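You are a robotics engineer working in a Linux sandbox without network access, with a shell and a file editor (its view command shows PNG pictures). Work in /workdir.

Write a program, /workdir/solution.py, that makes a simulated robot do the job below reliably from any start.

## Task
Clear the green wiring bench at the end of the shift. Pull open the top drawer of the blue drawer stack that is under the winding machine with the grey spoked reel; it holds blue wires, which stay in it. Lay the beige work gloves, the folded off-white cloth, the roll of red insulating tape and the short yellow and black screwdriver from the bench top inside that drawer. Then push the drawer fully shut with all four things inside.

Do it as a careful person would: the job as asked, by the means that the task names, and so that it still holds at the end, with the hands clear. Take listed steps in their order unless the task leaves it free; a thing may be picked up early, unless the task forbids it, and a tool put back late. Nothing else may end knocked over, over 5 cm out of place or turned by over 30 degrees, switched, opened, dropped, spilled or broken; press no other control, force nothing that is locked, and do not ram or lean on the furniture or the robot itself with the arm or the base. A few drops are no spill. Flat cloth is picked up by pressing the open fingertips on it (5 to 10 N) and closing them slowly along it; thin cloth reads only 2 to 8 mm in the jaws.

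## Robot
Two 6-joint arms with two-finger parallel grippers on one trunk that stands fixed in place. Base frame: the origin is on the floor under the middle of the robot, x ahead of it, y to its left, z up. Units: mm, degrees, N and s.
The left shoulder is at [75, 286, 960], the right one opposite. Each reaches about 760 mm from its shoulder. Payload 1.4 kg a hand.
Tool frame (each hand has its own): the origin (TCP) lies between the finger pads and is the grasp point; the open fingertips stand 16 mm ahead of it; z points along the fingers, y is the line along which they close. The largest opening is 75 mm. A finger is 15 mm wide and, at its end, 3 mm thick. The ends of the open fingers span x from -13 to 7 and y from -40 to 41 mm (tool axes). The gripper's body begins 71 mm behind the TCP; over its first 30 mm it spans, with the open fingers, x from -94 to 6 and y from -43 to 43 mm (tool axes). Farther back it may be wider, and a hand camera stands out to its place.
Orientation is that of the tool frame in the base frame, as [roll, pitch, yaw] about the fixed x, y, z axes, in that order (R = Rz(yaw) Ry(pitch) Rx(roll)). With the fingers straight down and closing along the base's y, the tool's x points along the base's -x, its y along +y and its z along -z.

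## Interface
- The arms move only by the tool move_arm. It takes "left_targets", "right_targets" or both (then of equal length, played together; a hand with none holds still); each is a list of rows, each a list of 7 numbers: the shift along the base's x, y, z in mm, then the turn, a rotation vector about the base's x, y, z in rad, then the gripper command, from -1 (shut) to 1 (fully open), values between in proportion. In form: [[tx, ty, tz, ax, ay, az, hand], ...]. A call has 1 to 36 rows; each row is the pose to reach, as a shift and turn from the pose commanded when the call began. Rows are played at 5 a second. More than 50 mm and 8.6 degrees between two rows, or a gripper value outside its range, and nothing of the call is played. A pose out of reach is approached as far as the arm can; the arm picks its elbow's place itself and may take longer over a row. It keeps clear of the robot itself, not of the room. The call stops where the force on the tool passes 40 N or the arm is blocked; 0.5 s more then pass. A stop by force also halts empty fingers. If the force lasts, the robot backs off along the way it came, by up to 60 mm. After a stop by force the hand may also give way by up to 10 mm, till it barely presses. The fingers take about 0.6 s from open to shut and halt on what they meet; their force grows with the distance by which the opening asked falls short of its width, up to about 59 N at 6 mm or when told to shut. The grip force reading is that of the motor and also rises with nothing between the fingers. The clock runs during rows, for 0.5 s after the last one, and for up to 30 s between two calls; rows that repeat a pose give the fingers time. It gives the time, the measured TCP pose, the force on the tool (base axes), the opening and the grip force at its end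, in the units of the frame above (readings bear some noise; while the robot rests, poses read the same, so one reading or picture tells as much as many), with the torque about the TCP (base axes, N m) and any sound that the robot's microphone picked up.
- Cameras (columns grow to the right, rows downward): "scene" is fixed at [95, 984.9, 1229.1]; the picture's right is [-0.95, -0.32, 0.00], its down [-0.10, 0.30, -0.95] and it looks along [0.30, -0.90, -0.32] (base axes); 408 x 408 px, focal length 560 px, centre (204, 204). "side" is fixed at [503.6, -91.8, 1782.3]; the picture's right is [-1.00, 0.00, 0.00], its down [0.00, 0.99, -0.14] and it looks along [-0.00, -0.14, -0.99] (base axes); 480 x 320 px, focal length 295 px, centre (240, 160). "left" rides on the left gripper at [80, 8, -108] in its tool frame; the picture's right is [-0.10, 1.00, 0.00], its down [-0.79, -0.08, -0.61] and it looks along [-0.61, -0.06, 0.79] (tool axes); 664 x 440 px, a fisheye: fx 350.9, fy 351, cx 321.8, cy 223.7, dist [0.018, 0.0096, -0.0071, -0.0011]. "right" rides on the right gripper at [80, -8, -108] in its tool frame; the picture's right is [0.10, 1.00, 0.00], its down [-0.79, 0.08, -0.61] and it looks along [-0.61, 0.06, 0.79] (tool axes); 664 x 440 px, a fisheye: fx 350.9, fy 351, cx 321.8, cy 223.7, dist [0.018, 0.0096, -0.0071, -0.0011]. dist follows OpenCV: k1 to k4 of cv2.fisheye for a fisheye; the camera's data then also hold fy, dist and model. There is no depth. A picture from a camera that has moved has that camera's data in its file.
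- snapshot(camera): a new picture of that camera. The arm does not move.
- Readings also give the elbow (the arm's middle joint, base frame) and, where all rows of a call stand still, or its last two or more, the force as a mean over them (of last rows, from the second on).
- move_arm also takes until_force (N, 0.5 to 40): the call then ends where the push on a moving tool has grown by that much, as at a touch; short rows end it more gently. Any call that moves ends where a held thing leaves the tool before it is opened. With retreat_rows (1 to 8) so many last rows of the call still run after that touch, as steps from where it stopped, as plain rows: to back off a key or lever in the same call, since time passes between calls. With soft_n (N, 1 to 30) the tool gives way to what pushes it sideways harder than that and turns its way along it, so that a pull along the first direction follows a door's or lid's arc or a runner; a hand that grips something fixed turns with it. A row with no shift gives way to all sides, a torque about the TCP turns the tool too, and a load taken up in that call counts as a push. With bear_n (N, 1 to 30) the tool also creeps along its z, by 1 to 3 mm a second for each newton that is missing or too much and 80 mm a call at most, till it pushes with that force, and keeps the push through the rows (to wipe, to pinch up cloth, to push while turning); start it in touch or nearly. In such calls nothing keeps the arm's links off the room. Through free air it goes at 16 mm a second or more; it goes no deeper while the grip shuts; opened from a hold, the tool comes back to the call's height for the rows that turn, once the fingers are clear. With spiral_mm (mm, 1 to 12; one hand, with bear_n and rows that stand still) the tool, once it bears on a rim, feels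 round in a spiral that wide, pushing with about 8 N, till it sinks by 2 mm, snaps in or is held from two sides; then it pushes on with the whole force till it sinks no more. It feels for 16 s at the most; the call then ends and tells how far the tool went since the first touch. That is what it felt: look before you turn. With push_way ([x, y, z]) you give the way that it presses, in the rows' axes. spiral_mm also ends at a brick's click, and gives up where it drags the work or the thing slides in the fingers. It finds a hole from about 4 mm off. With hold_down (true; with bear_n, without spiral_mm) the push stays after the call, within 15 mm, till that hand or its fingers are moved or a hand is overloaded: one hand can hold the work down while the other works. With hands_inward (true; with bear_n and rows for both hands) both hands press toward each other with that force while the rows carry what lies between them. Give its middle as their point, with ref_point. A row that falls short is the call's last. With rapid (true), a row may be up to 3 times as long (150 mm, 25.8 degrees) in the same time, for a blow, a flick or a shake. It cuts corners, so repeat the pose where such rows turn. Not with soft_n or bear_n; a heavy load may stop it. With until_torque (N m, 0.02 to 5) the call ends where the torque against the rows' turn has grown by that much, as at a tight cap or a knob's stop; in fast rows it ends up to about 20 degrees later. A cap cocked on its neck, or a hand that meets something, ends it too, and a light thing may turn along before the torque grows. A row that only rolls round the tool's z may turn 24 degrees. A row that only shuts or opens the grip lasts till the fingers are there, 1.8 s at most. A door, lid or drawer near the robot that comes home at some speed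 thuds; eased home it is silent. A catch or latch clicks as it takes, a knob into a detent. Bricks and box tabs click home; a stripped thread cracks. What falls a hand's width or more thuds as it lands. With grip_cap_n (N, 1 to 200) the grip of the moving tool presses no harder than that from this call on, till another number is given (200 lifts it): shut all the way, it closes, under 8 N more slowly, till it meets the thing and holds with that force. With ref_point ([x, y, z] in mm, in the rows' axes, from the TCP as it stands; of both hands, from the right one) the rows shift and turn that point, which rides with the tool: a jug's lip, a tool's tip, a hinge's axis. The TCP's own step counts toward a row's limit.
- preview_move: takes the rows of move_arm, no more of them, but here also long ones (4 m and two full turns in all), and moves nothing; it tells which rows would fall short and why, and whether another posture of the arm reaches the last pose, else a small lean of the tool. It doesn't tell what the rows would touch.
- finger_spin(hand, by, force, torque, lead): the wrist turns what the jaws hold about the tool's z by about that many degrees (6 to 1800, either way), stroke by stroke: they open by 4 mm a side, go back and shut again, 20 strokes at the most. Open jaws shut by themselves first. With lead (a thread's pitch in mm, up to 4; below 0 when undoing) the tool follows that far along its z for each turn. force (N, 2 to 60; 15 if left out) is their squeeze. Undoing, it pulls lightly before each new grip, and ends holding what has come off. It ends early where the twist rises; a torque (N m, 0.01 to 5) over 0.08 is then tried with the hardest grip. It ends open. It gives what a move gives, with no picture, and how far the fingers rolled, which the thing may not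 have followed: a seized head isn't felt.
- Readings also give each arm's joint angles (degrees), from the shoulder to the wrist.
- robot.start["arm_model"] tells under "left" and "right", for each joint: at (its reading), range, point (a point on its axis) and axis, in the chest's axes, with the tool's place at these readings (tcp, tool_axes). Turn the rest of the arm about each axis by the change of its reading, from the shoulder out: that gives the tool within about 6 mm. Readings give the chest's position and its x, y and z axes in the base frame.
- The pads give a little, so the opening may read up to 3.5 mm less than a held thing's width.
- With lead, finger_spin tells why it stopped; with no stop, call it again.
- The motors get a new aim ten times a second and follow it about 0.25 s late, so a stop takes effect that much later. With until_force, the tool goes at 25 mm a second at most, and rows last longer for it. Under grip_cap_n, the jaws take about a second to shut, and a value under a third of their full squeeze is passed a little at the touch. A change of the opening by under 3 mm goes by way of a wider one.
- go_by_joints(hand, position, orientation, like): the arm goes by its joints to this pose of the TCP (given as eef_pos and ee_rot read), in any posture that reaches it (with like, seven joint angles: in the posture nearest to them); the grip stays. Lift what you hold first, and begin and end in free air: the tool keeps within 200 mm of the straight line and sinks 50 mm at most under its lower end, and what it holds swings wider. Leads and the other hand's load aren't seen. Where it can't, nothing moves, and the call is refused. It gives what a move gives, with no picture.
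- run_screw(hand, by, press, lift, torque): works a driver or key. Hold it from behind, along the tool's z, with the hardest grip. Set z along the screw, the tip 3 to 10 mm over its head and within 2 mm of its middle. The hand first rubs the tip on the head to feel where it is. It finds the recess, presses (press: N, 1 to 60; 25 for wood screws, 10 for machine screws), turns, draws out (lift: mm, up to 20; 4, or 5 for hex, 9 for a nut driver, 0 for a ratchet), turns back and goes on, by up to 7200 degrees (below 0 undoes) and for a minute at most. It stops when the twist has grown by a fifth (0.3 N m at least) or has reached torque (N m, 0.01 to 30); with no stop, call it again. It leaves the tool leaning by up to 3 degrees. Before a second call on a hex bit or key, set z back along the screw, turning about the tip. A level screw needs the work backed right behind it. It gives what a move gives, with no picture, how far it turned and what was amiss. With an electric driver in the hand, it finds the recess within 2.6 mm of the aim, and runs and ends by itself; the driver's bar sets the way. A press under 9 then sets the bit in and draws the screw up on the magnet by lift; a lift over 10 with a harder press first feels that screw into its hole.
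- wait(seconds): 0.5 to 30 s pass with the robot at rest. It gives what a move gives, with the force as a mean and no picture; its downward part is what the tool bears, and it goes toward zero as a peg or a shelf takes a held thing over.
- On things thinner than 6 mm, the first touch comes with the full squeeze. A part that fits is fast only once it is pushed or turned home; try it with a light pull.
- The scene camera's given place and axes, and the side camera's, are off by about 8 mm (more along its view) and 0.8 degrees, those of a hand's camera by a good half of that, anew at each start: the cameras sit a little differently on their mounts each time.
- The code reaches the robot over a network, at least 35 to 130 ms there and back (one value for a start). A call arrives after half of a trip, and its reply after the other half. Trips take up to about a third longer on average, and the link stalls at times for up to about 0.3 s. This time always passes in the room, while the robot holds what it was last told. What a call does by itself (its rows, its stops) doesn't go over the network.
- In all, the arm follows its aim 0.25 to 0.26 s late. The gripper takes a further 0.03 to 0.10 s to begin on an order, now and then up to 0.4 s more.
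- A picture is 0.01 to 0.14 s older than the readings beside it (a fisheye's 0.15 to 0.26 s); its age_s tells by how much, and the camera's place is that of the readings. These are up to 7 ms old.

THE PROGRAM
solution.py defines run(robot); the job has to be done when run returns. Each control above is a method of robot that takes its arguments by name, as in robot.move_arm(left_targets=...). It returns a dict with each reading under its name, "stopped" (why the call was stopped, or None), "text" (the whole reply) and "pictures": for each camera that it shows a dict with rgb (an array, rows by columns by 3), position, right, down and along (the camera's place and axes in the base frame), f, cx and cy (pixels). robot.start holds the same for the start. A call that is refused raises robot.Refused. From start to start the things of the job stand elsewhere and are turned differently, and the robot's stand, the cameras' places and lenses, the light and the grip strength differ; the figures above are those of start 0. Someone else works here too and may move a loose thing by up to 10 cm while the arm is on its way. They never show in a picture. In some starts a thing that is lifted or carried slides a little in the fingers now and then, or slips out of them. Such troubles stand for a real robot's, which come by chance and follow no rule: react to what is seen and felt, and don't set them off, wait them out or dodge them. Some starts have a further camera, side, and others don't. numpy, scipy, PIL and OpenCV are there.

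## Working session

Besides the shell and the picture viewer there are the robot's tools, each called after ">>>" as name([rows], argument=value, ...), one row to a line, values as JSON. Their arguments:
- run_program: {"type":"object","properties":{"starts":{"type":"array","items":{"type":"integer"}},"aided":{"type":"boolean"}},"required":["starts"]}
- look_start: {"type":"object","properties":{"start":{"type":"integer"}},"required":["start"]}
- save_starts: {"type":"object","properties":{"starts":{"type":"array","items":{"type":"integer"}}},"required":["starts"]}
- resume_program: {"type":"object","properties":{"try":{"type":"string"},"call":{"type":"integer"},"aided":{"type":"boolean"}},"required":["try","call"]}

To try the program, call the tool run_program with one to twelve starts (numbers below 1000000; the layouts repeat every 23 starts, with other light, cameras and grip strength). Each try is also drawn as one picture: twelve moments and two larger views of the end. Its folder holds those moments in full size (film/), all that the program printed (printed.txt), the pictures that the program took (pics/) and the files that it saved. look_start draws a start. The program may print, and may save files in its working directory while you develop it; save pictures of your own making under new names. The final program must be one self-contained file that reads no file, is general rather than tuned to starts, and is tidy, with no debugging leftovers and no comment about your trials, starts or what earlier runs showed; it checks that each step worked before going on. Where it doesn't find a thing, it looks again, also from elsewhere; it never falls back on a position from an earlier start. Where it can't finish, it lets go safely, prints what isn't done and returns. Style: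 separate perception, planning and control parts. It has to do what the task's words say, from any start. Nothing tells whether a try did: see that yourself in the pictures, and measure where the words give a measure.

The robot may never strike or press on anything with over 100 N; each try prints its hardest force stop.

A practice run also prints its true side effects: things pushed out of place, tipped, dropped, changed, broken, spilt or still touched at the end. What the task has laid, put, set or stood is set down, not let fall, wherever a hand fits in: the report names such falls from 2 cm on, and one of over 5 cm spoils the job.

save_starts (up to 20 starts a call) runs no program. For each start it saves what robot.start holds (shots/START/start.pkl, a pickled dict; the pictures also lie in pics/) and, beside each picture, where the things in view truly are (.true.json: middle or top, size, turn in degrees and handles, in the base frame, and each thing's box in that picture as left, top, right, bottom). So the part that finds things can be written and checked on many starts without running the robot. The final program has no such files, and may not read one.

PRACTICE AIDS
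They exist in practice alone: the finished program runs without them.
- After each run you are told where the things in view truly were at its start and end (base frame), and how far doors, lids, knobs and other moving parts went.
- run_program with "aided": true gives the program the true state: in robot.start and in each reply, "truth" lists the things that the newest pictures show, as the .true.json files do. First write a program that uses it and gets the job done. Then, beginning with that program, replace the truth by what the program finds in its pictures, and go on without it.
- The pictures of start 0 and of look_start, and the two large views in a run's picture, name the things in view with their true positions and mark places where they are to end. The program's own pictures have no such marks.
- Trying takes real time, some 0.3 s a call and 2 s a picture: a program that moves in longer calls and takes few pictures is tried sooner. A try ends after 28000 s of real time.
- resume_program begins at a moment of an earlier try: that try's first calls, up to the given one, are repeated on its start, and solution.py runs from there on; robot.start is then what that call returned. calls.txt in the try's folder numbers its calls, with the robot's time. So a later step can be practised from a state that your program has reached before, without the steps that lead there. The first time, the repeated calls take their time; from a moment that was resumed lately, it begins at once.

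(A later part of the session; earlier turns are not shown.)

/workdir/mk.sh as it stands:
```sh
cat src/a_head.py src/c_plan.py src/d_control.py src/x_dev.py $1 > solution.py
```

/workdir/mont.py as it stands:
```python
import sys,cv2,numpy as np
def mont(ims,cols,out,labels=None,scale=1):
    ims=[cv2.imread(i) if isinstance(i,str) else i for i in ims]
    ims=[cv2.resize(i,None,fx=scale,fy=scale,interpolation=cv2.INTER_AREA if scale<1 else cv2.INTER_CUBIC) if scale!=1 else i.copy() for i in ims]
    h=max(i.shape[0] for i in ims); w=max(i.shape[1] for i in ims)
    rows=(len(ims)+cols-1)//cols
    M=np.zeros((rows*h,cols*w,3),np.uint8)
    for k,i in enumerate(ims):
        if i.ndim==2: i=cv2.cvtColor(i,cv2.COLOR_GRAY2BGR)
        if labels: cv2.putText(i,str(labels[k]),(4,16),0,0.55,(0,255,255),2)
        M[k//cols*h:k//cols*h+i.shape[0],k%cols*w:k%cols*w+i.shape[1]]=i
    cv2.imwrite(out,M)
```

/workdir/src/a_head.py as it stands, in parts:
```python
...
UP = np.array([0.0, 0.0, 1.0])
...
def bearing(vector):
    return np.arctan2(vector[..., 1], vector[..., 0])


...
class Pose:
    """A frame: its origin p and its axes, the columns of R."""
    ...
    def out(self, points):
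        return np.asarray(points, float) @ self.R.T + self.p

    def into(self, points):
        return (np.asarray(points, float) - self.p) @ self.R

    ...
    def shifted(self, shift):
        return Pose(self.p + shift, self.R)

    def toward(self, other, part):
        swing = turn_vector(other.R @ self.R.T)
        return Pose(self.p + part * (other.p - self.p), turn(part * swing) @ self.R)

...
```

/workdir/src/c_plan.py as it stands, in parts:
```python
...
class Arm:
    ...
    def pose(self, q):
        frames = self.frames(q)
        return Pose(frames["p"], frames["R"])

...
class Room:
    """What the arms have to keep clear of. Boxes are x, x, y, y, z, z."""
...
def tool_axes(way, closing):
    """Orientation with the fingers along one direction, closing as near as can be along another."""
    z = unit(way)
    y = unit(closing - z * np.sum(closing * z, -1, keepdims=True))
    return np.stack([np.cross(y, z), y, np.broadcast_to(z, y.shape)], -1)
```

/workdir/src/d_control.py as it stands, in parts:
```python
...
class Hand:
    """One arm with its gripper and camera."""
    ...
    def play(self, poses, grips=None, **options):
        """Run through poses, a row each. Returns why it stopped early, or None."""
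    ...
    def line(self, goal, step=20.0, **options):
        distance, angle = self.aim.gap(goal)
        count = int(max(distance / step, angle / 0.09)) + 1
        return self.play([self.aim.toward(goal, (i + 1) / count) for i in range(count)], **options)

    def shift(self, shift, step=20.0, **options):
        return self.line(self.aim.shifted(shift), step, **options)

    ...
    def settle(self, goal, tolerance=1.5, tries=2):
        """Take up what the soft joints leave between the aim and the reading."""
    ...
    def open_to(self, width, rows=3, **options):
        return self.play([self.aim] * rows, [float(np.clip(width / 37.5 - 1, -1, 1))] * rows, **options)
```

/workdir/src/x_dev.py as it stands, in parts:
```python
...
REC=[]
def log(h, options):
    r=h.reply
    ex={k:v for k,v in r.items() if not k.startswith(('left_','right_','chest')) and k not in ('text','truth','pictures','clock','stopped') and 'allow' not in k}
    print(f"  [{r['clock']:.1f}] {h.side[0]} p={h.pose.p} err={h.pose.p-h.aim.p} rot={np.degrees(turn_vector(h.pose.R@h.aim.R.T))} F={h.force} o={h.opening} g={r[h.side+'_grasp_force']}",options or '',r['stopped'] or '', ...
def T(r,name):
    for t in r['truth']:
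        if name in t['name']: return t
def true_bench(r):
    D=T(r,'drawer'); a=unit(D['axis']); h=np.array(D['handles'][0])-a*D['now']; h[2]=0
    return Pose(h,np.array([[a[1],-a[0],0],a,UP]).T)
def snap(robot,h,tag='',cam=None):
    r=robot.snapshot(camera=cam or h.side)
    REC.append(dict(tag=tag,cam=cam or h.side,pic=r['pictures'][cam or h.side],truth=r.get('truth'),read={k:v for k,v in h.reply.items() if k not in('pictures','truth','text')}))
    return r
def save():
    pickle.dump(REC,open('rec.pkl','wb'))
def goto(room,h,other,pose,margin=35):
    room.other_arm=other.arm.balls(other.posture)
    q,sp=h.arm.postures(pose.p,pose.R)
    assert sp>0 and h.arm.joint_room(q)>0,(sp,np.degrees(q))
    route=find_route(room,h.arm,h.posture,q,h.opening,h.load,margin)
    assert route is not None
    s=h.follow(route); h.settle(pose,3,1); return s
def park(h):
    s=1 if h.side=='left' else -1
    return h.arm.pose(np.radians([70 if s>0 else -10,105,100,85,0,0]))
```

>>> run_program(starts=[0], aided=true)

```text
start 0: the program ran to its end; ended at 45 s after 35 calls; force stops 0; side effects: none; picture: runs/004_start0/film.png
truly, at the start (base frame, mm): blue wire drawer middle [768.0, -145.0, 641.0], slid to 0.0 (shut 0.0, open 400.0); work gloves middle [486.0, -228.0, 813.0], turned 45.0 degrees; wiping cloth middle [530.0, -503.0, 803.0], its own corners [[530.0, -595.0, 801.0], [535.0, -592.0, 803.0], [531.0, -589.0, 804.0], [526.0, -590.0, 806.0]], 27% lying open; insulating tape middle [696.0, -55.0, 809.0], turned 153.0 degrees; stubby screwdriver middle [305.0, -414.0, 816.0], turned 176.0 degrees; terminal crimper power switch middle [316.0, -599.0, 1030.0], turned to 0.0 degrees (shut 0.0, open 90.0)
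truly, at the end (base frame, mm): blue wire drawer middle [542.0, 80.0, 641.0], slid to 319.4 (shut 0.0, open 400.0); work gloves middle [486.0, -228.0, 813.0], turned 45.0 degrees; blue wire drawer top [573.0, 49.0, 605.0], turned -135.0 degrees; wiping cloth middle [530.0, -503.0, 803.0], its own corners [[530.0, -595.0, 801.0], [535.0, -592.0, 803.0], [531.0, -589.0, 804.0], [526.0, -590.0, 806.0]], 27% lying open; insulating tape middle [696.0, -55.0, 809.0], turned 153.0 degrees; stubby screwdriver middle [305.0, -414.0, 816.0], turned 176.0 degrees; motor wire middle [479.0, 33.0, 608.0], turned -137.0 degrees; motor wire middle [457.0, 53.0, 608.0], turned -138.0 degrees; motor wire middle [435.0, 75.0, 608.0], turned -135.0 degrees; motor wire middle [415.0, 96.0, 608.0], turned -134.0 degrees; motor wire middle [592.0, 144.0, 608.0], turned -133.0 degrees; motor wire middle [571.0, 168.0, 608.0], turned -136.0 degrees; motor wire middle [551.0, 188.0, 608.0], turned -137.0 degrees; lead coiler zero button middle [758.0, -207.0, 870.0], slid to -0.0 (shut 0.0, open 4.0); motor wire middle [526.0, 209.0, 608.0], turned -137.0 degrees
truly, parts that move: blue wire drawer slides from 0 (shut) to 400 (open) mm: 0 at the start, 0 to 319.4 on the way, 319.4 at the end; terminal crimper power switch turns from 0 (shut) to 90 (open) degrees: 0 at the start, 0 to 0 on the way, 0 at the end; lead coiler zero button slides from 0 (shut) to 4 (open) mm: -0 at the start, -0 to -0 on the way, -0 at the end; gland drawer slides from 0 (shut) to 400 (open) mm: 0 at the start, 0 to 0 on the way, 0 at the end; bearing heater power switch turns from 0 (shut) to 90 (open) degrees: 0 at the start, 0 to 0 on the way, 0 at the end; solder drawer slides from 0 (shut) to 400 (open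) mm: 0 at the start, 0 to 0 on the way, 0 at the end
-0.5  0.2] F=[ 2.1 -1.7 -0.7] o=75.0 g=0.0   
  [4.3] l p=[512.1 108.2 765.5] err=[-1.4 -0.3 -1.1] rot=[-0.3 -0.1  0. ] F=[ 1.1 -0.1  3.4] o=75.0 g=0.1   
  [5.7] l p=[569.7  53.1 731.1] err=[-1.4  2.2  2.5] rot=[-0.6 -0.4 -0.3] F=[-4.4  1.9  3.8] o=75.0 g=0.1   
  [6.5] l p=[571.2  50.9 727.8] err=[ 0.1  0.  -0.8] rot=[0.1 0.3 0.2] F=[-6.3  3.5  4.7] o=75.0 g=0.1   
  [7.5] l p=[593.7  28.8 715.4] err=[0.1 0.4 1.6] rot=[0.2 0.1 0.1] F=[-6.9  1.7  5.1] o=75.0 g=0.1   
  [9.0] l p=[593.4  28.7 712.9] err=[-0.2  0.3 -0.9] rot=[0.1 0.2 0.1] F=[-4.3  1.7  4.1] o=55.0 g=0.0   
  [10.5] l p=[616.8   6.  700.5] err=[0.8 0.  1.5] rot=[-0.1  0.1 -0.2] F=[-5.4  2.7  4. ] o=55.0 g=0.1   
  [11.3] l p=[616.6   6.2 699.4] err=[0.6 0.2 0.4] rot=[-0.1  0.1 -0.2] F=[-3.5  1.4  3.5] o=55.0 g=0.1   
  [14.7] l p=[615.7   6.3 694.5] err=[-0.3  0.3 -4.5] rot=[ 1.2 -0.1 -0.2] F=[-2.4  1.4  2.5] o=11.6 g=25.1 {'grip_cap_n': 30}  
  [16.8] l p=[583.5  42.2 694.2] err=[ 6.4 -2.7 -4.8] rot=[ 1.1 -1.5  1.4] F=[ 8.9 -4.3 -1.7] o=11.6 g=25.1   
46.8
  [18.3] l p=[544.6  80.7 693.4] err=[ 6.4 -3.1 -5.6] rot=[ 1.1 -1.3  1.4] F=[ 3.2 -3.4 -0.4] o=11.6 g=25.7   
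100.6
  [19.9] l p=[506.4 118.6 693.6] err=[ 7.1 -4.1 -5.4] rot=[ 0.9 -1.3  1.3] F=[ 4.9 -4.7  0.4] o=11.6 g=25.0   
154.2
  [21.5] l p=[467.3 157.6 693.6] err=[ 6.9 -4.  -5.4] rot=[ 1.  -1.   0.9] F=[ 5.2 -4.3  0.2] o=11.6 g=24.7   
209.0
  [23.0] l p=[425.8 196.4 693.4] err=[ 4.3 -4.1 -5.6] rot=[ 0.8 -0.4  0.3] F=[ 4.  -4.9  0.2] o=11.6 g=25.4   
264.1
  [24.6] l p=[386.2 235.3 694.6] err=[ 3.5 -4.  -4.4] rot=[ 0.4 -0.5 -0. ] F=[ 2.1 -5.5  0.3] o=11.6 g=25.6   
319.4
  [26.6] l p=[386.8 234.8 695. ] err=[ 4.1 -4.5 -4. ] rot=[ 0.3 -0.6 -0.1] F=[ 0.6 -0.5 -0.5] o=74.6 g=0.0   
  [27.8] l p=[341.8 277.  715.4] err=[-2.4 -0.8 -9. ] rot=[0.3 1.  0.5] F=[ 1.2 -2.5 -1.9] o=74.6 g=0.0   
319.4
  [35.8] l p=[456.7 168.2 867. ] err=[ 3.3 -0.4  7. ] rot=[-0.5 -0.8  0. ] F=[-1.3  0.9  0.8] o=74.6 g=0.1   
  [36.5] l p=[453.9 169.  860.7] err=[0.5 0.4 0.7] rot=[-0.1  0.4 -0.1] F=[-0.2 -0.1  1.3] o=74.6 g=0.0   
  [41.2] l p=[126.7 493.1 987.8] err=[-2.3  3.6 -4.9] rot=[-0.7  0.4 -0.8] F=[1.8 3.2 1.1] o=74.6 g=0.1   
  [41.9] l p=[127.4 488.4 991.3] err=[-1.6 -1.1 -1.4] rot=[-0.3  0.   0.6] F=[-0.2  1.8  0.7] o=74.6 g=0.0   
  [44.3] r p=[402.1 -53.6 883.5] err=[-1.8 -3.   3.5] rot=[ 0.   0.3 -0.4] F=[-6.4 -5.  -0.2] o=75.0 g=0.1   
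  [45.2] r p=[405.7 -49.2 879.2] err=[ 1.8  1.4 -0.8] rot=[ 0.2 -0.4  0.1] F=[-9.6 -6.5 -1.7] o=75.0 g=0.1
```

```bash
cd /workdir; ls runs/004_start0 runs/004_start0/pics; ls; python3 -c "
from mont import mont
import glob
f=sorted(glob.glob('runs/004_start0/pics/*.png'))[4:]
mont(f,3,'v/a.png',[x[-13:] for x in f])
"
```

```text
runs/004_start0:
calls.txt
film
film.png
pics
printed.txt
rec.pkl
solution.py

runs/004_start0/pics:
000_left.json
000_left.png
000_right.json
000_right.png
000_scene.json
000_scene.png
000_side.json
000_side.png
003_left.json
003_left.png
007_left.json
007_left.png
009_left.json
009_left.png
014_left.json
014_left.png
015_scene.json
015_scene.png
017_left.json
017_left.png
026_left.json
026_left.png
029_side.json
029_side.png
030_scene.json
030_scene.png
034_left.json
034_left.png
040_right.json
040_right.png
041_side.json
041_side.png
cam.py
e1.py
kin.py
mk.sh
mont.py
ov.py
pics
runs
shots
solution.py
src
start0
t1.py
tab.py
v
```

View /workdir/v/a.png

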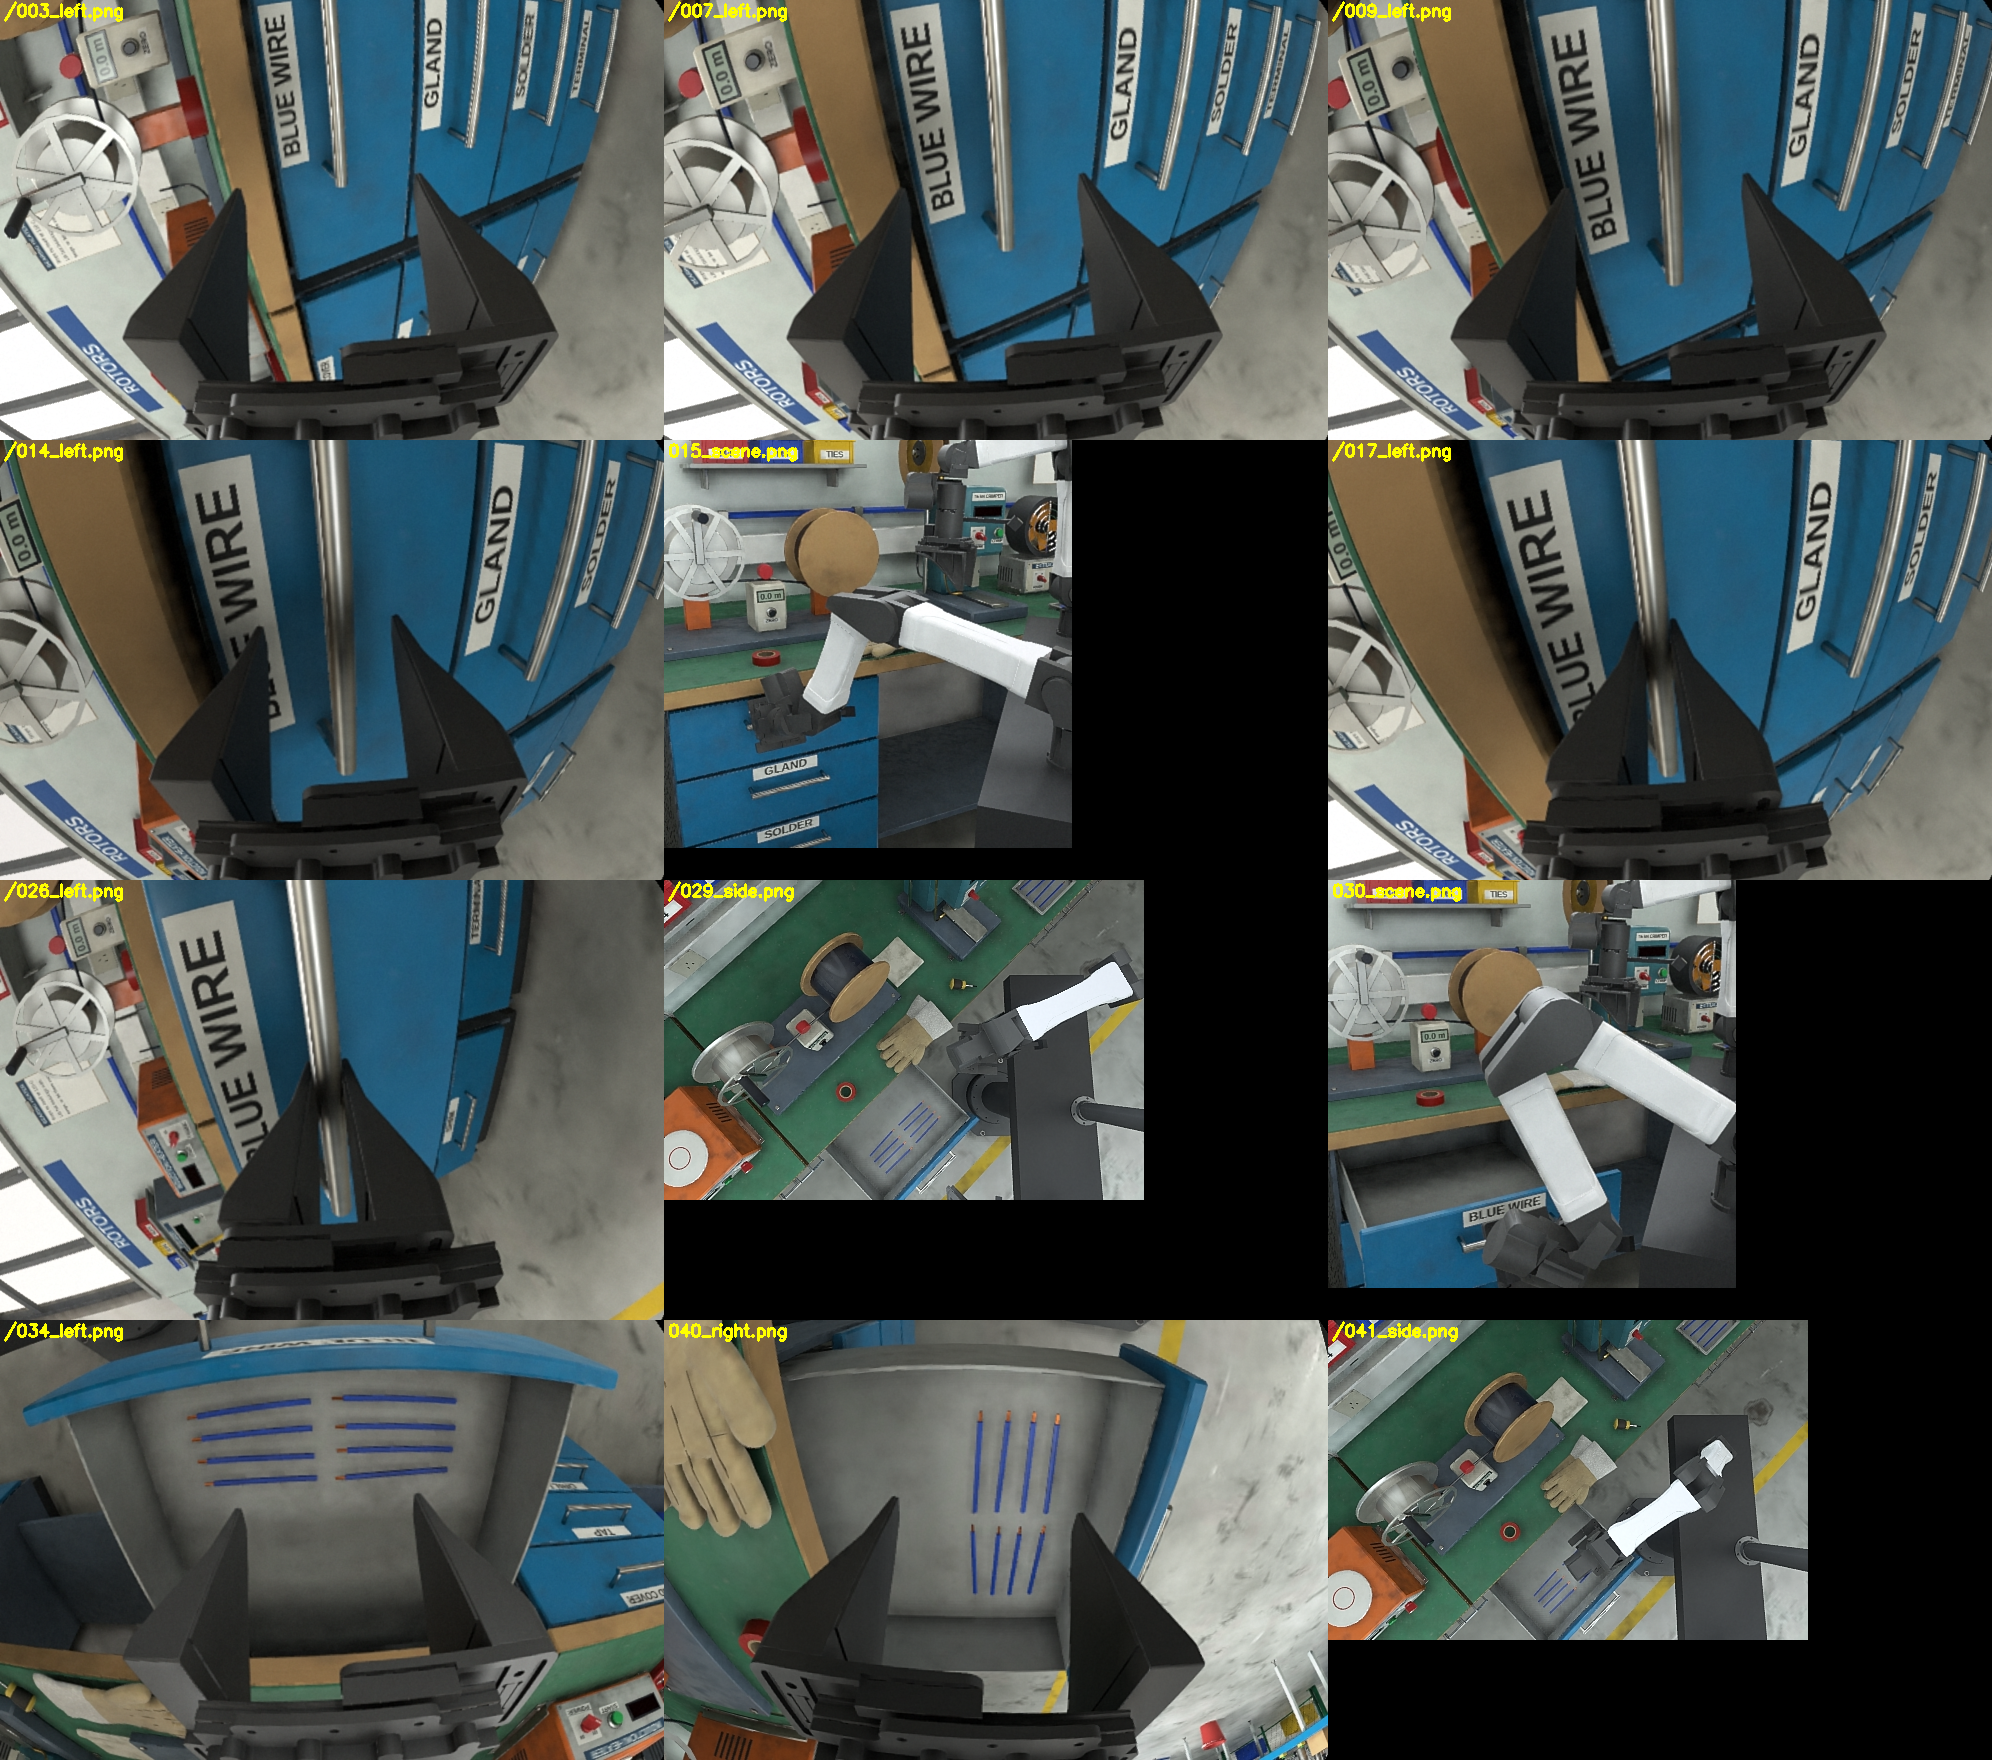

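```bash
cd /workdir; cat >> src/x_dev.py <<'E'
def down_pose(h,p,tilt,roll):
    """tool tilted outward by tilt, rolled (deg)"""
    q=np.array([bearing(p-h.arm.base),0,0,np.radians(90-tilt),0,np.radians(roll)])
    for _ in range(4):
        P=h.arm.pose(q); q[0]=bearing(p+P.R@h.arm.centre-h.arm.base)
    return Pose(np.array(p,float),h.arm.pose(q).R)
E
cat > e2.py <<'E'
def run(robot):
    L,R=Hand(robot,'left'),Hand(robot,'right')
    B=true_bench(robot.start); room=Room(B)
    u,a=B.R[:,0],B.R[:,1]
    try:
        goto(room,L,R,park(L))
        for x,y,z,cl in [(-290,-70,900,a),(-250,-60,880,u)]:
            goto(room,R,L,Pose(B.out([x,y,z]),tool_axes(-UP,cl))); snap(robot,R,'gl')
        R.open_to(0)
        for x,y in [(-460,-130),(-360,-70),(-270,-70),(-180,-70),(-360,-140)]:
            goto(room,R,L,Pose(B.out([x,y,865]),tool_axes(-UP,u)))
            R.shift(-UP*65,4,until_force=6); print('touch',x,y,R.pose.p[2]-16,T(R.reply,'gloves')['centre'])
            for k in range(2): R.shift(-UP*4); print('   more',R.pose.p[2]-16,R.force)
            R.shift(UP*50)
        R.open_to(75)
        P=down_pose(R,B.out([-425,-290,880]),20,0)
        goto(room,R,L,P); snap(robot,R,'cloth')
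        R.shift(-UP*40); snap(robot,R,'cloth')
        R.shift(-UP*40,4,until_force=6)
        R.play([R.aim]*4,bear_n=8); snap(robot,R,'cloth')
        R.play([R.aim]*12,list(np.linspace(1,-1,12)),bear_n=8); snap(robot,R,'cloth')
        R.open_to(0)
        for k in range(3):
            R.shift(UP*60,10); print(T(R.reply,'cloth')); snap(robot,R,'cloth'); snap(robot,R,'cloth','scene')
    finally: save()
E
sh mk.sh e2.py
cat > vw.py <<'E'
import sys,glob
from mont import mont
d=sorted(glob.glob('runs/%s*'%sys.argv[1]))[-1]
f=sorted(glob.glob(d+'/pics/*.png')); f=[x for x in f if '/000_' not in x]
if len(sys.argv)>2: f=eval('f[%s]'%sys.argv[2]) if ':' in sys.argv[2] else [x for x in f if int(x.split('/')[-1].split('_')[0]) in eval('[%s]'%sys.argv[2])]
sc=float(sys.argv[3]) if len(sys.argv)>3 else 0.7
mont(f,int(sys.argv[4]) if len(sys.argv)>4 else 4,'v/a.png',[x.split('/')[-1][:-4] for x in f],sc)
print(len(f))
E
```

```text
(no output)
```

>>> run_program(starts=[0], aided=true)

```text
start 0: the program crashed; ended at 38 s after 24 calls; force stops 0; side effects: none; picture: runs/005_start0/film.png
truly, at the start (base frame, mm): blue wire drawer middle [768.0, -145.0, 641.0], slid to 0.0 (shut 0.0, open 400.0); work gloves middle [486.0, -228.0, 813.0], turned 45.0 degrees; wiping cloth middle [530.0, -503.0, 803.0], its own corners [[530.0, -595.0, 801.0], [535.0, -592.0, 803.0], [531.0, -589.0, 804.0], [526.0, -590.0, 806.0]], 27% lying open; insulating tape middle [696.0, -55.0, 809.0], turned 153.0 degrees; stubby screwdriver middle [305.0, -414.0, 816.0], turned 176.0 degrees; terminal crimper power switch middle [316.0, -599.0, 1030.0], turned to 0.0 degrees (shut 0.0, open 90.0)
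truly, at the end (base frame, mm): blue wire drawer middle [768.0, -145.0, 641.0], slid to 0.0 (shut 0.0, open 400.0); work gloves middle [486.0, -228.0, 813.0], turned 45.0 degrees; wiping cloth middle [530.0, -503.0, 803.0], its own corners [[530.0, -595.0, 801.0], [535.0, -592.0, 803.0], [531.0, -589.0, 804.0], [526.0, -590.0, 806.0]], 27% lying open; insulating tape middle [696.0, -55.0, 809.0], turned 153.0 degrees; stubby screwdriver middle [305.0, -414.0, 816.0], turned 176.0 degrees; lead coiler zero button middle [758.0, -207.0, 870.0], slid to -0.0 (shut 0.0, open 4.0); terminal crimper power switch middle [316.0, -599.0, 1030.0], turned to 0.0 degrees (shut 0.0, open 90.0)
truly, parts that move: blue wire drawer slides from 0 (shut) to 400 (open) mm: 0 at the start, 0 to 0 on the way, 0 at the end; terminal crimper power switch turns from 0 (shut) to 90 (open) degrees: 0 at the start, 0 to 0 on the way, 0 at the end; lead coiler zero button slides from 0 (shut) to 4 (open) mm: -0 at the start, -0 to -0 on the way, -0 at the end; terminal crimper ram slides from 0 (shut) to 22 (open) mm: -0 at the start, -0 to -0 on the way, -0 at the end; terminal crimper crimp button slides from 0 (shut) to 4 (open) mm: -0 at the start, -0 to -0 on the way, -0 at the end
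 the tool changed by as much as was asked; the commanded pose now lies on the row's line, as far along as the tool got {'stopped in row 12 (right hand)': "the force on the tool changed by as much as was asked; the commanded pose now lies on the row's line, as far along as the tool got"}
touch -360 -70 823.9 [486.0, -228.0, 813.0]
  [28.3] r p=[ 411.3 -298.8  839.9] err=[0.1 0.1 4. ] rot=[0. 0. 0.] F=[ 4.4 -0.1  2. ] o=0.0 g=44.2   
   more 823.9 [ 4.4 -0.1  2. ]
  [29.0] r p=[ 411.3 -299.3  839.6] err=[ 0.1 -0.4  7.7] rot=[0. 0. 0.] F=[ 2.  -0.6  2.7] o=0.0 g=44.9   
   more 823.6 [ 2.  -0.6  2.7]
  [30.2] r p=[ 409.9 -299.2  876.2] err=[-1.3 -0.3 -5.7] rot=[ 0.1  0.6 -0.1] F=[-0.3  1.2 -1.9] o=0.0 g=45.1   
  [31.6] r p=[ 474.6 -234.7  873.5] err=[ 0.  -0.3  8.5] rot=[ 0.1 -0.6 -0.1] F=[-10.4  -1.9  -0.9] o=0.0 g=44.9   
  [32.3] r p=[ 475.2 -235.   865.3] err=[ 0.6 -0.6  0.3] rot=[-0.3 -0.   0.1] F=[-5.8 -0.4 -0.6] o=0.0 g=44.9   
  [35.0] r p=[ 476.2 -234.3  840.2] err=[ 1.6  0.1 40.2] rot=[-0.3 -0.  -0. ] F=[-2.6  0.  -0.4] o=0.0 g=45.4 {'until_force': 6} stopped in row 11 (right hand): the force on the tool changed by as much as was asked; the commanded pose now lies on the row's line, as far along as the tool got {'stopped in row 11 (right hand)': "the force on the tool changed by as much as was asked; the commanded pose now lies on the row's line, as far along as the tool got"}
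touch -270 -70 824.2 [486.0, -228.0, 813.0]
  [35.8] r p=[ 476.3 -235.2  840. ] err=[ 0.1 -0.9  3.8] rot=[-0.   0.  -0.1] F=[ 2.8 -0.3  2.3] o=0.0 g=44.5   
   more 824.0 [ 2.8 -0.3  2.3]
  [36.5] r p=[ 476.  -234.1  839.9] err=[-0.2  0.2  7.7] rot=[0. 0. 0.] F=[ 4.  -1.1  4.8] o=0.0 g=44.9   
   more 823.9 [ 4.  -1.1  4.8]
  [37.7] r p=[ 473.4 -234.4  875.1] err=[-2.8 -0.1 -7.1] rot=[-0.   0.8  0. ] F=[-0.9 -0.1 -2.6] o=0.0 g=45.0   
Traceback (most recent call last):
  File "solution.py", line 436, in run
    goto(room,R,L,Pose(B.out([x,y,865]),tool_axes(-UP,u)))
    ~~~~^^^^^^^^^^^^^^^^^^^^^^^^^^^^^^^^^^^^^^^^^^^^^^^^^^
  File "solution.py", line 413, in goto
    assert sp>0 and h.arm.joint_room(q)>0,(sp,np.degrees(q))
           ^^^^^^^^^^^^^^^^^^^^^^^^^^^^^^
AssertionError: (np.float64(-3.1312559921429965), array([ 10.9,  16.3,   0. , 106.3,   0. ,  55.9]))
```

```bash
cd /workdir; python3 vw.py 005 : 1.4 2; cut -c1-150 runs/005*/printed.txt | head -24
```

```text
2
  [4.1] l p=[129.2 489.9 994.6] err=[0.2 0.4 1.9] rot=[0.1 0.2 0.2] F=[2.3 1.3 1.9] o=75.0 g=0.0   
  [6.5] r p=[ 456.4 -248.   903.1] err=[-4.   0.6  3.1] rot=[-0.   0.  -0.2] F=[-11.1  -1.2  -1.8] o=75.0 g=0.1   
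  [7.3] r p=[ 462.  -248.4  899.1] err=[ 1.6  0.2 -0.9] rot=[0.  0.  0.2] F=[-8.1 -0.4 -2.2] o=75.0 g=0.2   
  [11.1] r p=[ 482.9 -212.3  880.6] err=[1.3 0.9 0.6] rot=[ 0.1 -0.2  0.6] F=[1.8 0.4 0.1] o=75.0 g=0.0   
  [12.9] r p=[ 483.6 -212.7  879.9] err=[ 2.   0.5 -0.1] rot=[ 0.1 -0.1  0.3] F=[-6.2 -0.6 -1. ] o=0.0 g=44.7   
  [15.4] r p=[ 384.1 -410.   860.6] err=[ 1.4  1.2 -4.4] rot=[ 0.2  0.5 -0.3] F=[ 7.9 -1.5 -0.3] o=0.0 g=45.4   
  [16.2] r p=[ 382.6 -412.3  863.3] err=[-0.1 -1.1 -1.7] rot=[ 0.1  0.1 -0. ] F=[ 7.5 -1.9  0.4] o=0.0 g=44.6   
  [20.3] r p=[ 384.4 -413.7  814.9] err=[ 1.7 -2.5 14.9] rot=[-0.3 -0.8  0.1] F=[ 3.1 -1.   1.3] o=0.0 g=44.7 {'until_force': 6} stopped in row 17 (ri
touch -460 -130 798.9 [486.0, -228.0, 813.0]
  [21.0] r p=[ 384.7 -413.2  814.7] err=[0.3 0.5 3.8] rot=[-0.1  0.1  0.1] F=[-1.1  1.   3.8] o=0.0 g=44.6   
   more 798.7 [-1.1  1.   3.8]
  [21.8] r p=[ 384.5 -413.7  814.7] err=[0.1 0.  7.8] rot=[-0.1  0.1 -0. ] F=[ 2.9 -0.5  5.1] o=0.0 g=44.7   
   more 798.7 [ 2.9 -0.5  5.1]
  [22.9] r p=[ 381.3 -412.4  851.3] err=[-3.1  1.3 -5.6] rot=[ 0.3  0.8 -0. ] F=[ 3.9 -1.8 -1.4] o=0.0 g=44.4   
  [24.5] r p=[ 409.4 -298.8  864.1] err=[-1.5 -0.7 -0.9] rot=[-0.   0.4  0.3] F=[ 2.  -0.6 -1.7] o=0.0 g=45.1   
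  [27.5] r p=[ 411.2 -298.9  839.9] err=[ 0.3 -0.8 39.9] rot=[ 0.  -0.6  0.2] F=[-2.7  0.4 -0.2] o=0.0 g=44.6 {'until_force': 6} stopped in row 12 (ri
touch -360 -70 823.9 [486.0, -228.0, 813.0]
  [28.3] r p=[ 411.3 -298.8  839.9] err=[0.1 0.1 4. ] rot=[0. 0. 0.] F=[ 4.4 -0.1  2. ] o=0.0 g=44.2   
   more 823.9 [ 4.4 -0.1  2. ]
  [29.0] r p=[ 411.3 -299.3  839.6] err=[ 0.1 -0.4  7.7] rot=[0. 0. 0.] F=[ 2.  -0.6  2.7] o=0.0 g=44.9   
   more 823.6 [ 2.  -0.6  2.7]
  [30.2] r p=[ 409.9 -299.2  876.2] err=[-1.3 -0.3 -5.7] rot=[ 0.1  0.6 -0.1] F=[-0.3  1.2 -1.9] o=0.0 g=45.1   
  [31.6] r p=[ 474.6 -234.7  873.5] err=[ 0.  -0.3  8.5] rot=[ 0.1 -0.6 -0.1] F=[-10.4  -1.9  -0.9] o=0.0 g=44.9   
  [32.3] r p=[ 475.2 -235.   865.3] err=[ 0.6 -0.6  0.3] rot=[-0.3 -0.   0.1] F=[-5.8 -0.4 -0.6] o=0.0 g=44.9   
```

View /workdir/v/a.png

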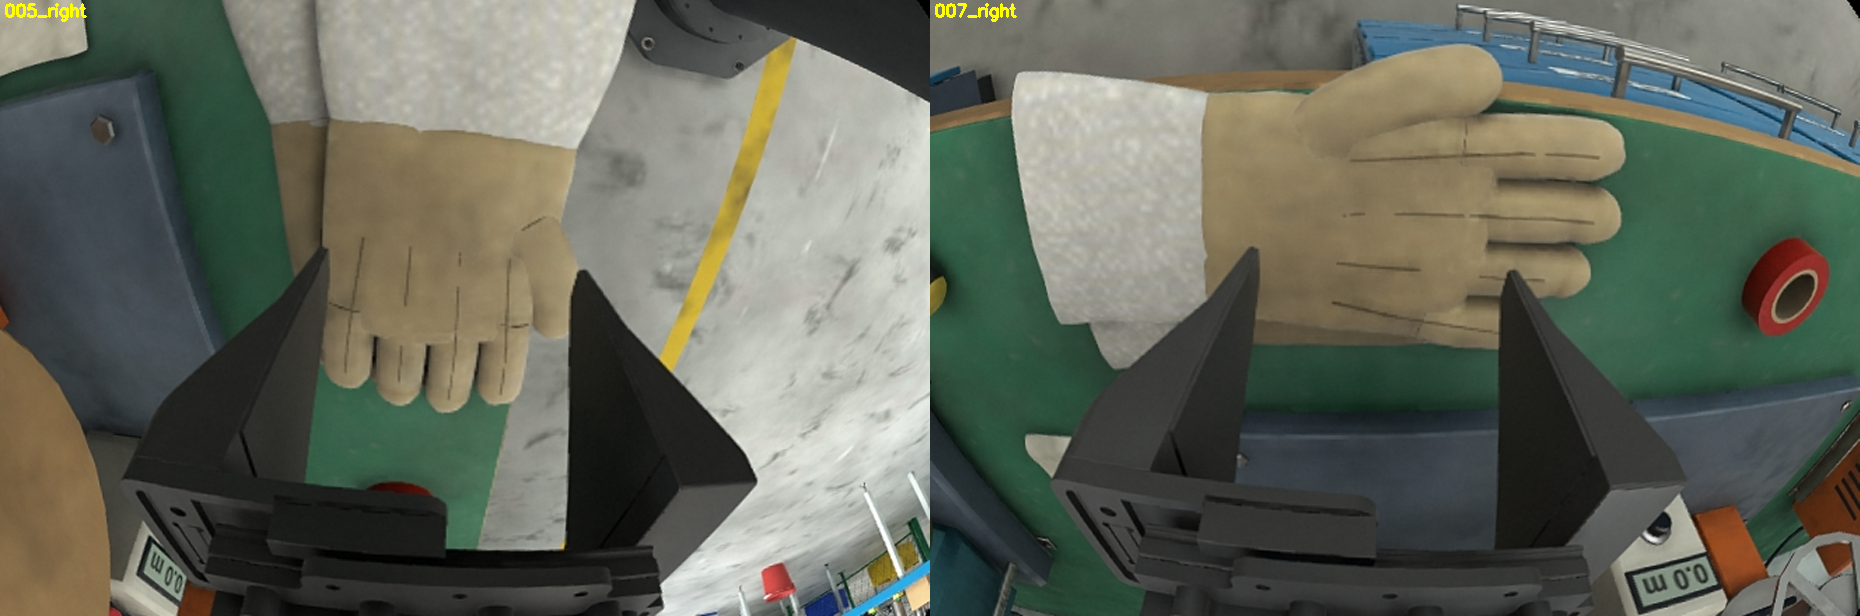

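```bash
cd /workdir; python3 - <<'E'
s=open('src/x_dev.py').read()
s=s.replace("options or '',r['stopped'] or '',ex or '')","options or '',(r['stopped'] or '')[:70],{k:v for k,v in ex.items() if 'stopped' not in k} or '')")
s=s.replace("def log(h, options):\n","QUIET=[0]\ndef log(h, options):\n    if QUIET[0]: return\n")
open('src/x_dev.py','w').write(s)
E
cat > e3.py <<'E'
def run(robot):
    L,R=Hand(robot,'left'),Hand(robot,'right')
    B=true_bench(robot.start); room=Room(B)
    u,a=B.R[:,0],B.R[:,1]
    QUIET[0]=1
    try:
        goto(room,L,R,park(L))
        R.open_to(0)
        O=tool_axes(-UP,a)
        goto(room,R,L,Pose(B.out([-400,-165,865]),O)); snap(robot,R)
        for i,x in enumerate(range(-400,-110,20)):
            row=[]
            ys=list(range(-168,20,12))
            for y in ys[::(-1)**i]:
                P=Pose(B.out([x,y,862]),O)
                up=Pose(np.array([*R.aim.p[:2],862.]),O)
                R.play([up.shifted(-UP*10),up,up,P,P,P]+[P.shifted(-UP*k) for k in (12,22,30,38,46,54)])
                row.append(R.pose.p[2]-816)
                REC.append((B.into(R.pose.p),T(R.reply,'gloves')))
            g=T(R.reply,'gloves')
            print(x,' '.join('%3d'%round(v) for v in row[::(-1)**i]),B.into(g['centre']),g['yaw'])
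        R.shift(UP*70)
        snap(robot,R)
    finally: save()
E
sh mk.sh e3.py
```

```text
(no output)
```

>>> run_program(starts=[3], aided=true)

```text
start 3: the program crashed; ended at 17 s after 8 calls; force stops 1, the hardest at 40 N; side effects: none; picture: runs/006_start3/film.png
truly, at the start (base frame, mm): blue wire drawer middle [661.0, -252.0, 641.0], slid to 0.0 (shut 0.0, open 400.0); work gloves middle [380.0, -334.0, 813.0], turned 45.0 degrees; wiping cloth middle [424.0, -609.0, 803.0], its own corners [[424.0, -702.0, 801.0], [429.0, -698.0, 803.0], [425.0, -695.0, 804.0], [420.0, -696.0, 806.0]], 27% lying open; insulating tape middle [624.0, -151.0, 809.0], turned 13.0 degrees; stubby screwdriver middle [284.0, -525.0, 816.0], turned 2.0 degrees; terminal crimper power switch middle [210.0, -705.0, 1030.0], turned to 0.0 degrees (shut 0.0, open 90.0); lead coiler zero button middle [652.0, -313.0, 870.0], slid to -0.0 (shut 0.0, open 4.0)
truly, at the end (base frame, mm): blue wire drawer middle [661.0, -252.0, 641.0], slid to 0.0 (shut 0.0, open 400.0); work gloves middle [380.0, -334.0, 813.0], turned 45.0 degrees; wiping cloth middle [424.0, -609.0, 803.0], its own corners [[424.0, -702.0, 801.0], [429.0, -698.0, 803.0], [425.0, -695.0, 804.0], [420.0, -696.0, 806.0]], 27% lying open; insulating tape middle [624.0, -151.0, 809.0], turned 13.0 degrees; stubby screwdriver middle [284.0, -525.0, 816.0], turned 2.0 degrees; terminal crimper power switch middle [210.0, -705.0, 1030.0], turned to 0.0 degrees (shut 0.0, open 90.0); lead coiler zero button middle [652.0, -313.0, 870.0], slid to -0.0 (shut 0.0, open 4.0); terminal crimper crimp button middle [164.0, -758.0, 1035.0], slid to -0.0 (shut 0.0, open 4.0)
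truly, parts that move: blue wire drawer slides from 0 (shut) to 400 (open) mm: 0 at the start, 0 to 0 on the way, 0 at the end; terminal crimper power switch turns from 0 (shut) to 90 (open) degrees: 0 at the start, 0 to 0 on the way, 0 at the end; lead coiler zero button slides from 0 (shut) to 4 (open) mm: -0 at the start, -0 to -0 on the way, -0 at the end; terminal crimper ram slides from 0 (shut) to 22 (open) mm: -0 at the start, -0 to -0 on the way, -0 at the end; terminal crimper crimp button slides from 0 (shut) to 4 (open) mm: -0 at the start, -0 to -0 on the way, -0 at the end
Traceback (most recent call last):
  File "solution.py", line 444, in run
    R.play([up.shifted(-UP*10),up,up,P,P,P]+[P.shifted(-UP*k) for k in (12,22,30,38,46,54)])
    ~~~~~~^^^^^^^^^^^^^^^^^^^^^^^^^^^^^^^^^^^^^^^^^^^^^^^^^^^^^^^^^^^^^^^^^^^^^^^^^^^^^^^^^^
  File "solution.py", line 347, in play
    reply = self.robot.move_arm(**{f"{self.side}_targets": np.round(rows, 5).tolist()}, **options)
Refused: row 1 steps farther than a row can; nothing moved
```

```bash
cd /workdir; python3 - <<'E'
s=open('e3.py').read()
s=s.replace("R.play([up.shifted(-UP*10),up,up,P,P,P]+[P.shifted(-UP*k) for k in (12,22,30,38,46,54)])","""R.play([R.aim.toward(up,.5),up,up,P,P,P]+[P.shifted(-UP*k) for k in (12,20,26,32)])
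                if R.pose.p[2]<837: R.shift(-UP*20,6)""")
open('e3.py','w').write(s)
E
sh mk.sh e3.py
```

```text
(no output)
```

>>> run_program(starts=[3], aided=true)

```text
start 3: the program ran to its end; ended at 815 s after 375 calls; force stops 0; side effects: line gloves on the floor; line gloves was dropped, not set down; work gloves was let fall 75 cm into its place; picture: runs/007_start3/film.png
truly, at the start (base frame, mm): blue wire drawer middle [661.0, -252.0, 641.0], slid to 0.0 (shut 0.0, open 400.0); work gloves middle [380.0, -334.0, 813.0], turned 45.0 degrees; wiping cloth middle [424.0, -609.0, 803.0], its own corners [[424.0, -702.0, 801.0], [429.0, -698.0, 803.0], [425.0, -695.0, 804.0], [420.0, -696.0, 806.0]], 27% lying open; insulating tape middle [624.0, -151.0, 809.0], turned 13.0 degrees; stubby screwdriver middle [284.0, -525.0, 816.0], turned 2.0 degrees; terminal crimper power switch middle [210.0, -705.0, 1030.0], turned to 0.0 degrees (shut 0.0, open 90.0); lead coiler zero button middle [652.0, -313.0, 870.0], slid to -0.0 (shut 0.0, open 4.0)
truly, at the end (base frame, mm): blue wire drawer middle [661.0, -252.0, 641.0], slid to 0.0 (shut 0.0, open 400.0); work gloves middle [95.0, -294.0, 13.0], turned 24.0 degrees; wiping cloth middle [424.0, -609.0, 803.0], its own corners [[424.0, -702.0, 801.0], [429.0, -698.0, 803.0], [425.0, -695.0, 804.0], [420.0, -696.0, 806.0]], 27% lying open; insulating tape middle [624.0, -151.0, 809.0], turned 13.0 degrees; stubby screwdriver middle [284.0, -525.0, 816.0], turned 2.0 degrees; lead coiler zero button middle [652.0, -313.0, 870.0], slid to -0.0 (shut 0.0, open 4.0); lead coiler crank middle [809.0, -243.0, 1023.0], turned to 0.0 degrees (shut 0.0, open 360.0)
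truly, parts that move: blue wire drawer slides from 0 (shut) to 400 (open) mm: 0 at the start, 0 to 0 on the way, 0 at the end; terminal crimper power switch turns from 0 (shut) to 90 (open) degrees: 0 at the start, 0 to 0 on the way, 0 at the end; lead coiler zero button slides from 0 (shut) to 4 (open) mm: -0 at the start, -0 to -0 on the way, -0 at the end; terminal crimper ram slides from 0 (shut) to 22 (open) mm: -0 at the start, -0 to -0 on the way, -0 at the end; gland drawer slides from 0 (shut) to 400 (open) mm: 0 at the start, 0 to 0 on the way, 0 at the end; lead coiler crank turns from 0 (shut) to 360 (open) degrees: 0 at the start, 0 to 0 on the way, 0 at the end
-400  62  39  25  25  25  22  15  21  21  14  21  14  22  21  -4  -5 [-257.4  -73.5  813. ] 45.0
-380  46  45  25  25  25  25  25  25  25  24  24  24  24  25  -3  -5 [-257.4  -73.5  813. ] 46.0
-360  49  54  25  25  24  25  25  24  24  24  25  24  24  25  -3  -4 [-256.7  -75.7  813. ] 46.0
-340  47  38  25  25  24  24  24  24  24  25  24  24  24  25  -3  -4 [-256.   -76.4  813. ] 46.0
-320  62  48  25  24  25  24  24  24  24  24  24  24  24  24  22  -5 [-256.7  -71.4  813. ] 46.0
-300  43  36  -1  -1  24  24  24  24  24  24  24  24  24  25  -5  -4 [-254.6  -46.7  792. ] 49.0
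-280  57  24  -1  -1  -1  24  24  24  24  24  24  24  24  24  23  -4 [-255.3  -43.1  801. ] 49.0
-260  36  -2  -2  -2  -2  -2  24  24  24  24  24  24  24  24  -1  -4 [-260.9  -31.8  793. ] 49.0
-240  52  -1  -2  -1  -2  -2  24  24  24  24  24  24  24  24  -5  -4 [-430.6  156.3   13. ] 24.0
-220  34   0  -1  -1  -1  -1  -2  -2  -2  -2  -2  -2  -2  -4  -4  -4 [-430.6  156.3   13. ] 24.0
-200  49  -1  -1   0  -1  -2  -2  -2  -2  -2  -2  -2  -1  -3  -3  -3 [-430.6  156.3   13. ] 24.0
-180   0  -1  -2  -1  -1  -2  -1  -2  -2  -2  -2  -1  -1  -2  -3  -3 [-430.6  156.3   13. ] 24.0
-160   0   0   0   0   0  -1   0  -1  -1  -2  -1  -1  -1  -1  -2  -3 [-430.6  156.3   13. ] 24.0
-140   2   0   1   0  -1  -1  -1  -1  -1  -1  -1  -1  -1  -2  -2  -3 [-430.6  156.3   13. ] 24.0
-120  -1  -1  -1   0  -1  -1   0   0  -1  -1   0  -1  -1  -2  -2  -1 [-430.6  156.3   13. ] 24.0
```

```bash
cd /workdir; cat > e2.py <<'E'
def run(robot):
    L,R=Hand(robot,'left'),Hand(robot,'right')
    B=true_bench(robot.start); room=Room(B)
    u,a=B.R[:,0],B.R[:,1]
    def cl():
        t=T(R.reply,'cloth'); print('   cloth',B.into(t['centre']),t['top_z'],t['lies_open'],B.into(t['corners']).round().tolist(),B.into(t['own_corners']).round().tolist())
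    def gl():
        t=T(L.reply,'gloves'); print('   gloves',B.into(t['centre']),t['yaw'],t['tilt'],t['foot_top_z'])
    try:
        goto(room,L,R,park(L))
        P=down_pose(R,B.out([-435,-285,880]),15,0)
        goto(room,R,L,P); snap(robot,R,'cloth')
        R.shift(-UP*40); snap(robot,R,'cloth')
        R.shift(-UP*40,4,until_force=6)
        R.play([R.aim]*4,bear_n=8); snap(robot,R,'cloth')
        R.play([R.aim]*12,list(np.linspace(1,-1,12)),bear_n=8); snap(robot,R,'cloth')
        R.open_to(0); cl()
        for k in range(3):
            R.shift(UP*60+a*20*k,10); cl(); snap(robot,R,'cloth')
        snap(robot,R,'cloth','scene')
        t=np.radians(5); way=-a*np.cos(t)-UP*np.sin(t)
        G=Pose(B.out([-250,0,813]),tool_axes(way,-UP))
        goto(room,L,R,G.shifted(-way*70)); snap(robot,L,'gl')
        L.open_to(60); L.line(G,8); L.settle(G); snap(robot,L,'gl'); gl()
        L.open_to(0,5); gl(); snap(robot,L,'gl')
        L.shift(UP*40,5); gl(); snap(robot,L,'gl')
        L.shift(a*100,15); gl();snap(robot,R,'cloth','scene')
    finally: save()
E
sh mk.sh e2.py
```

```text
(no output)
```

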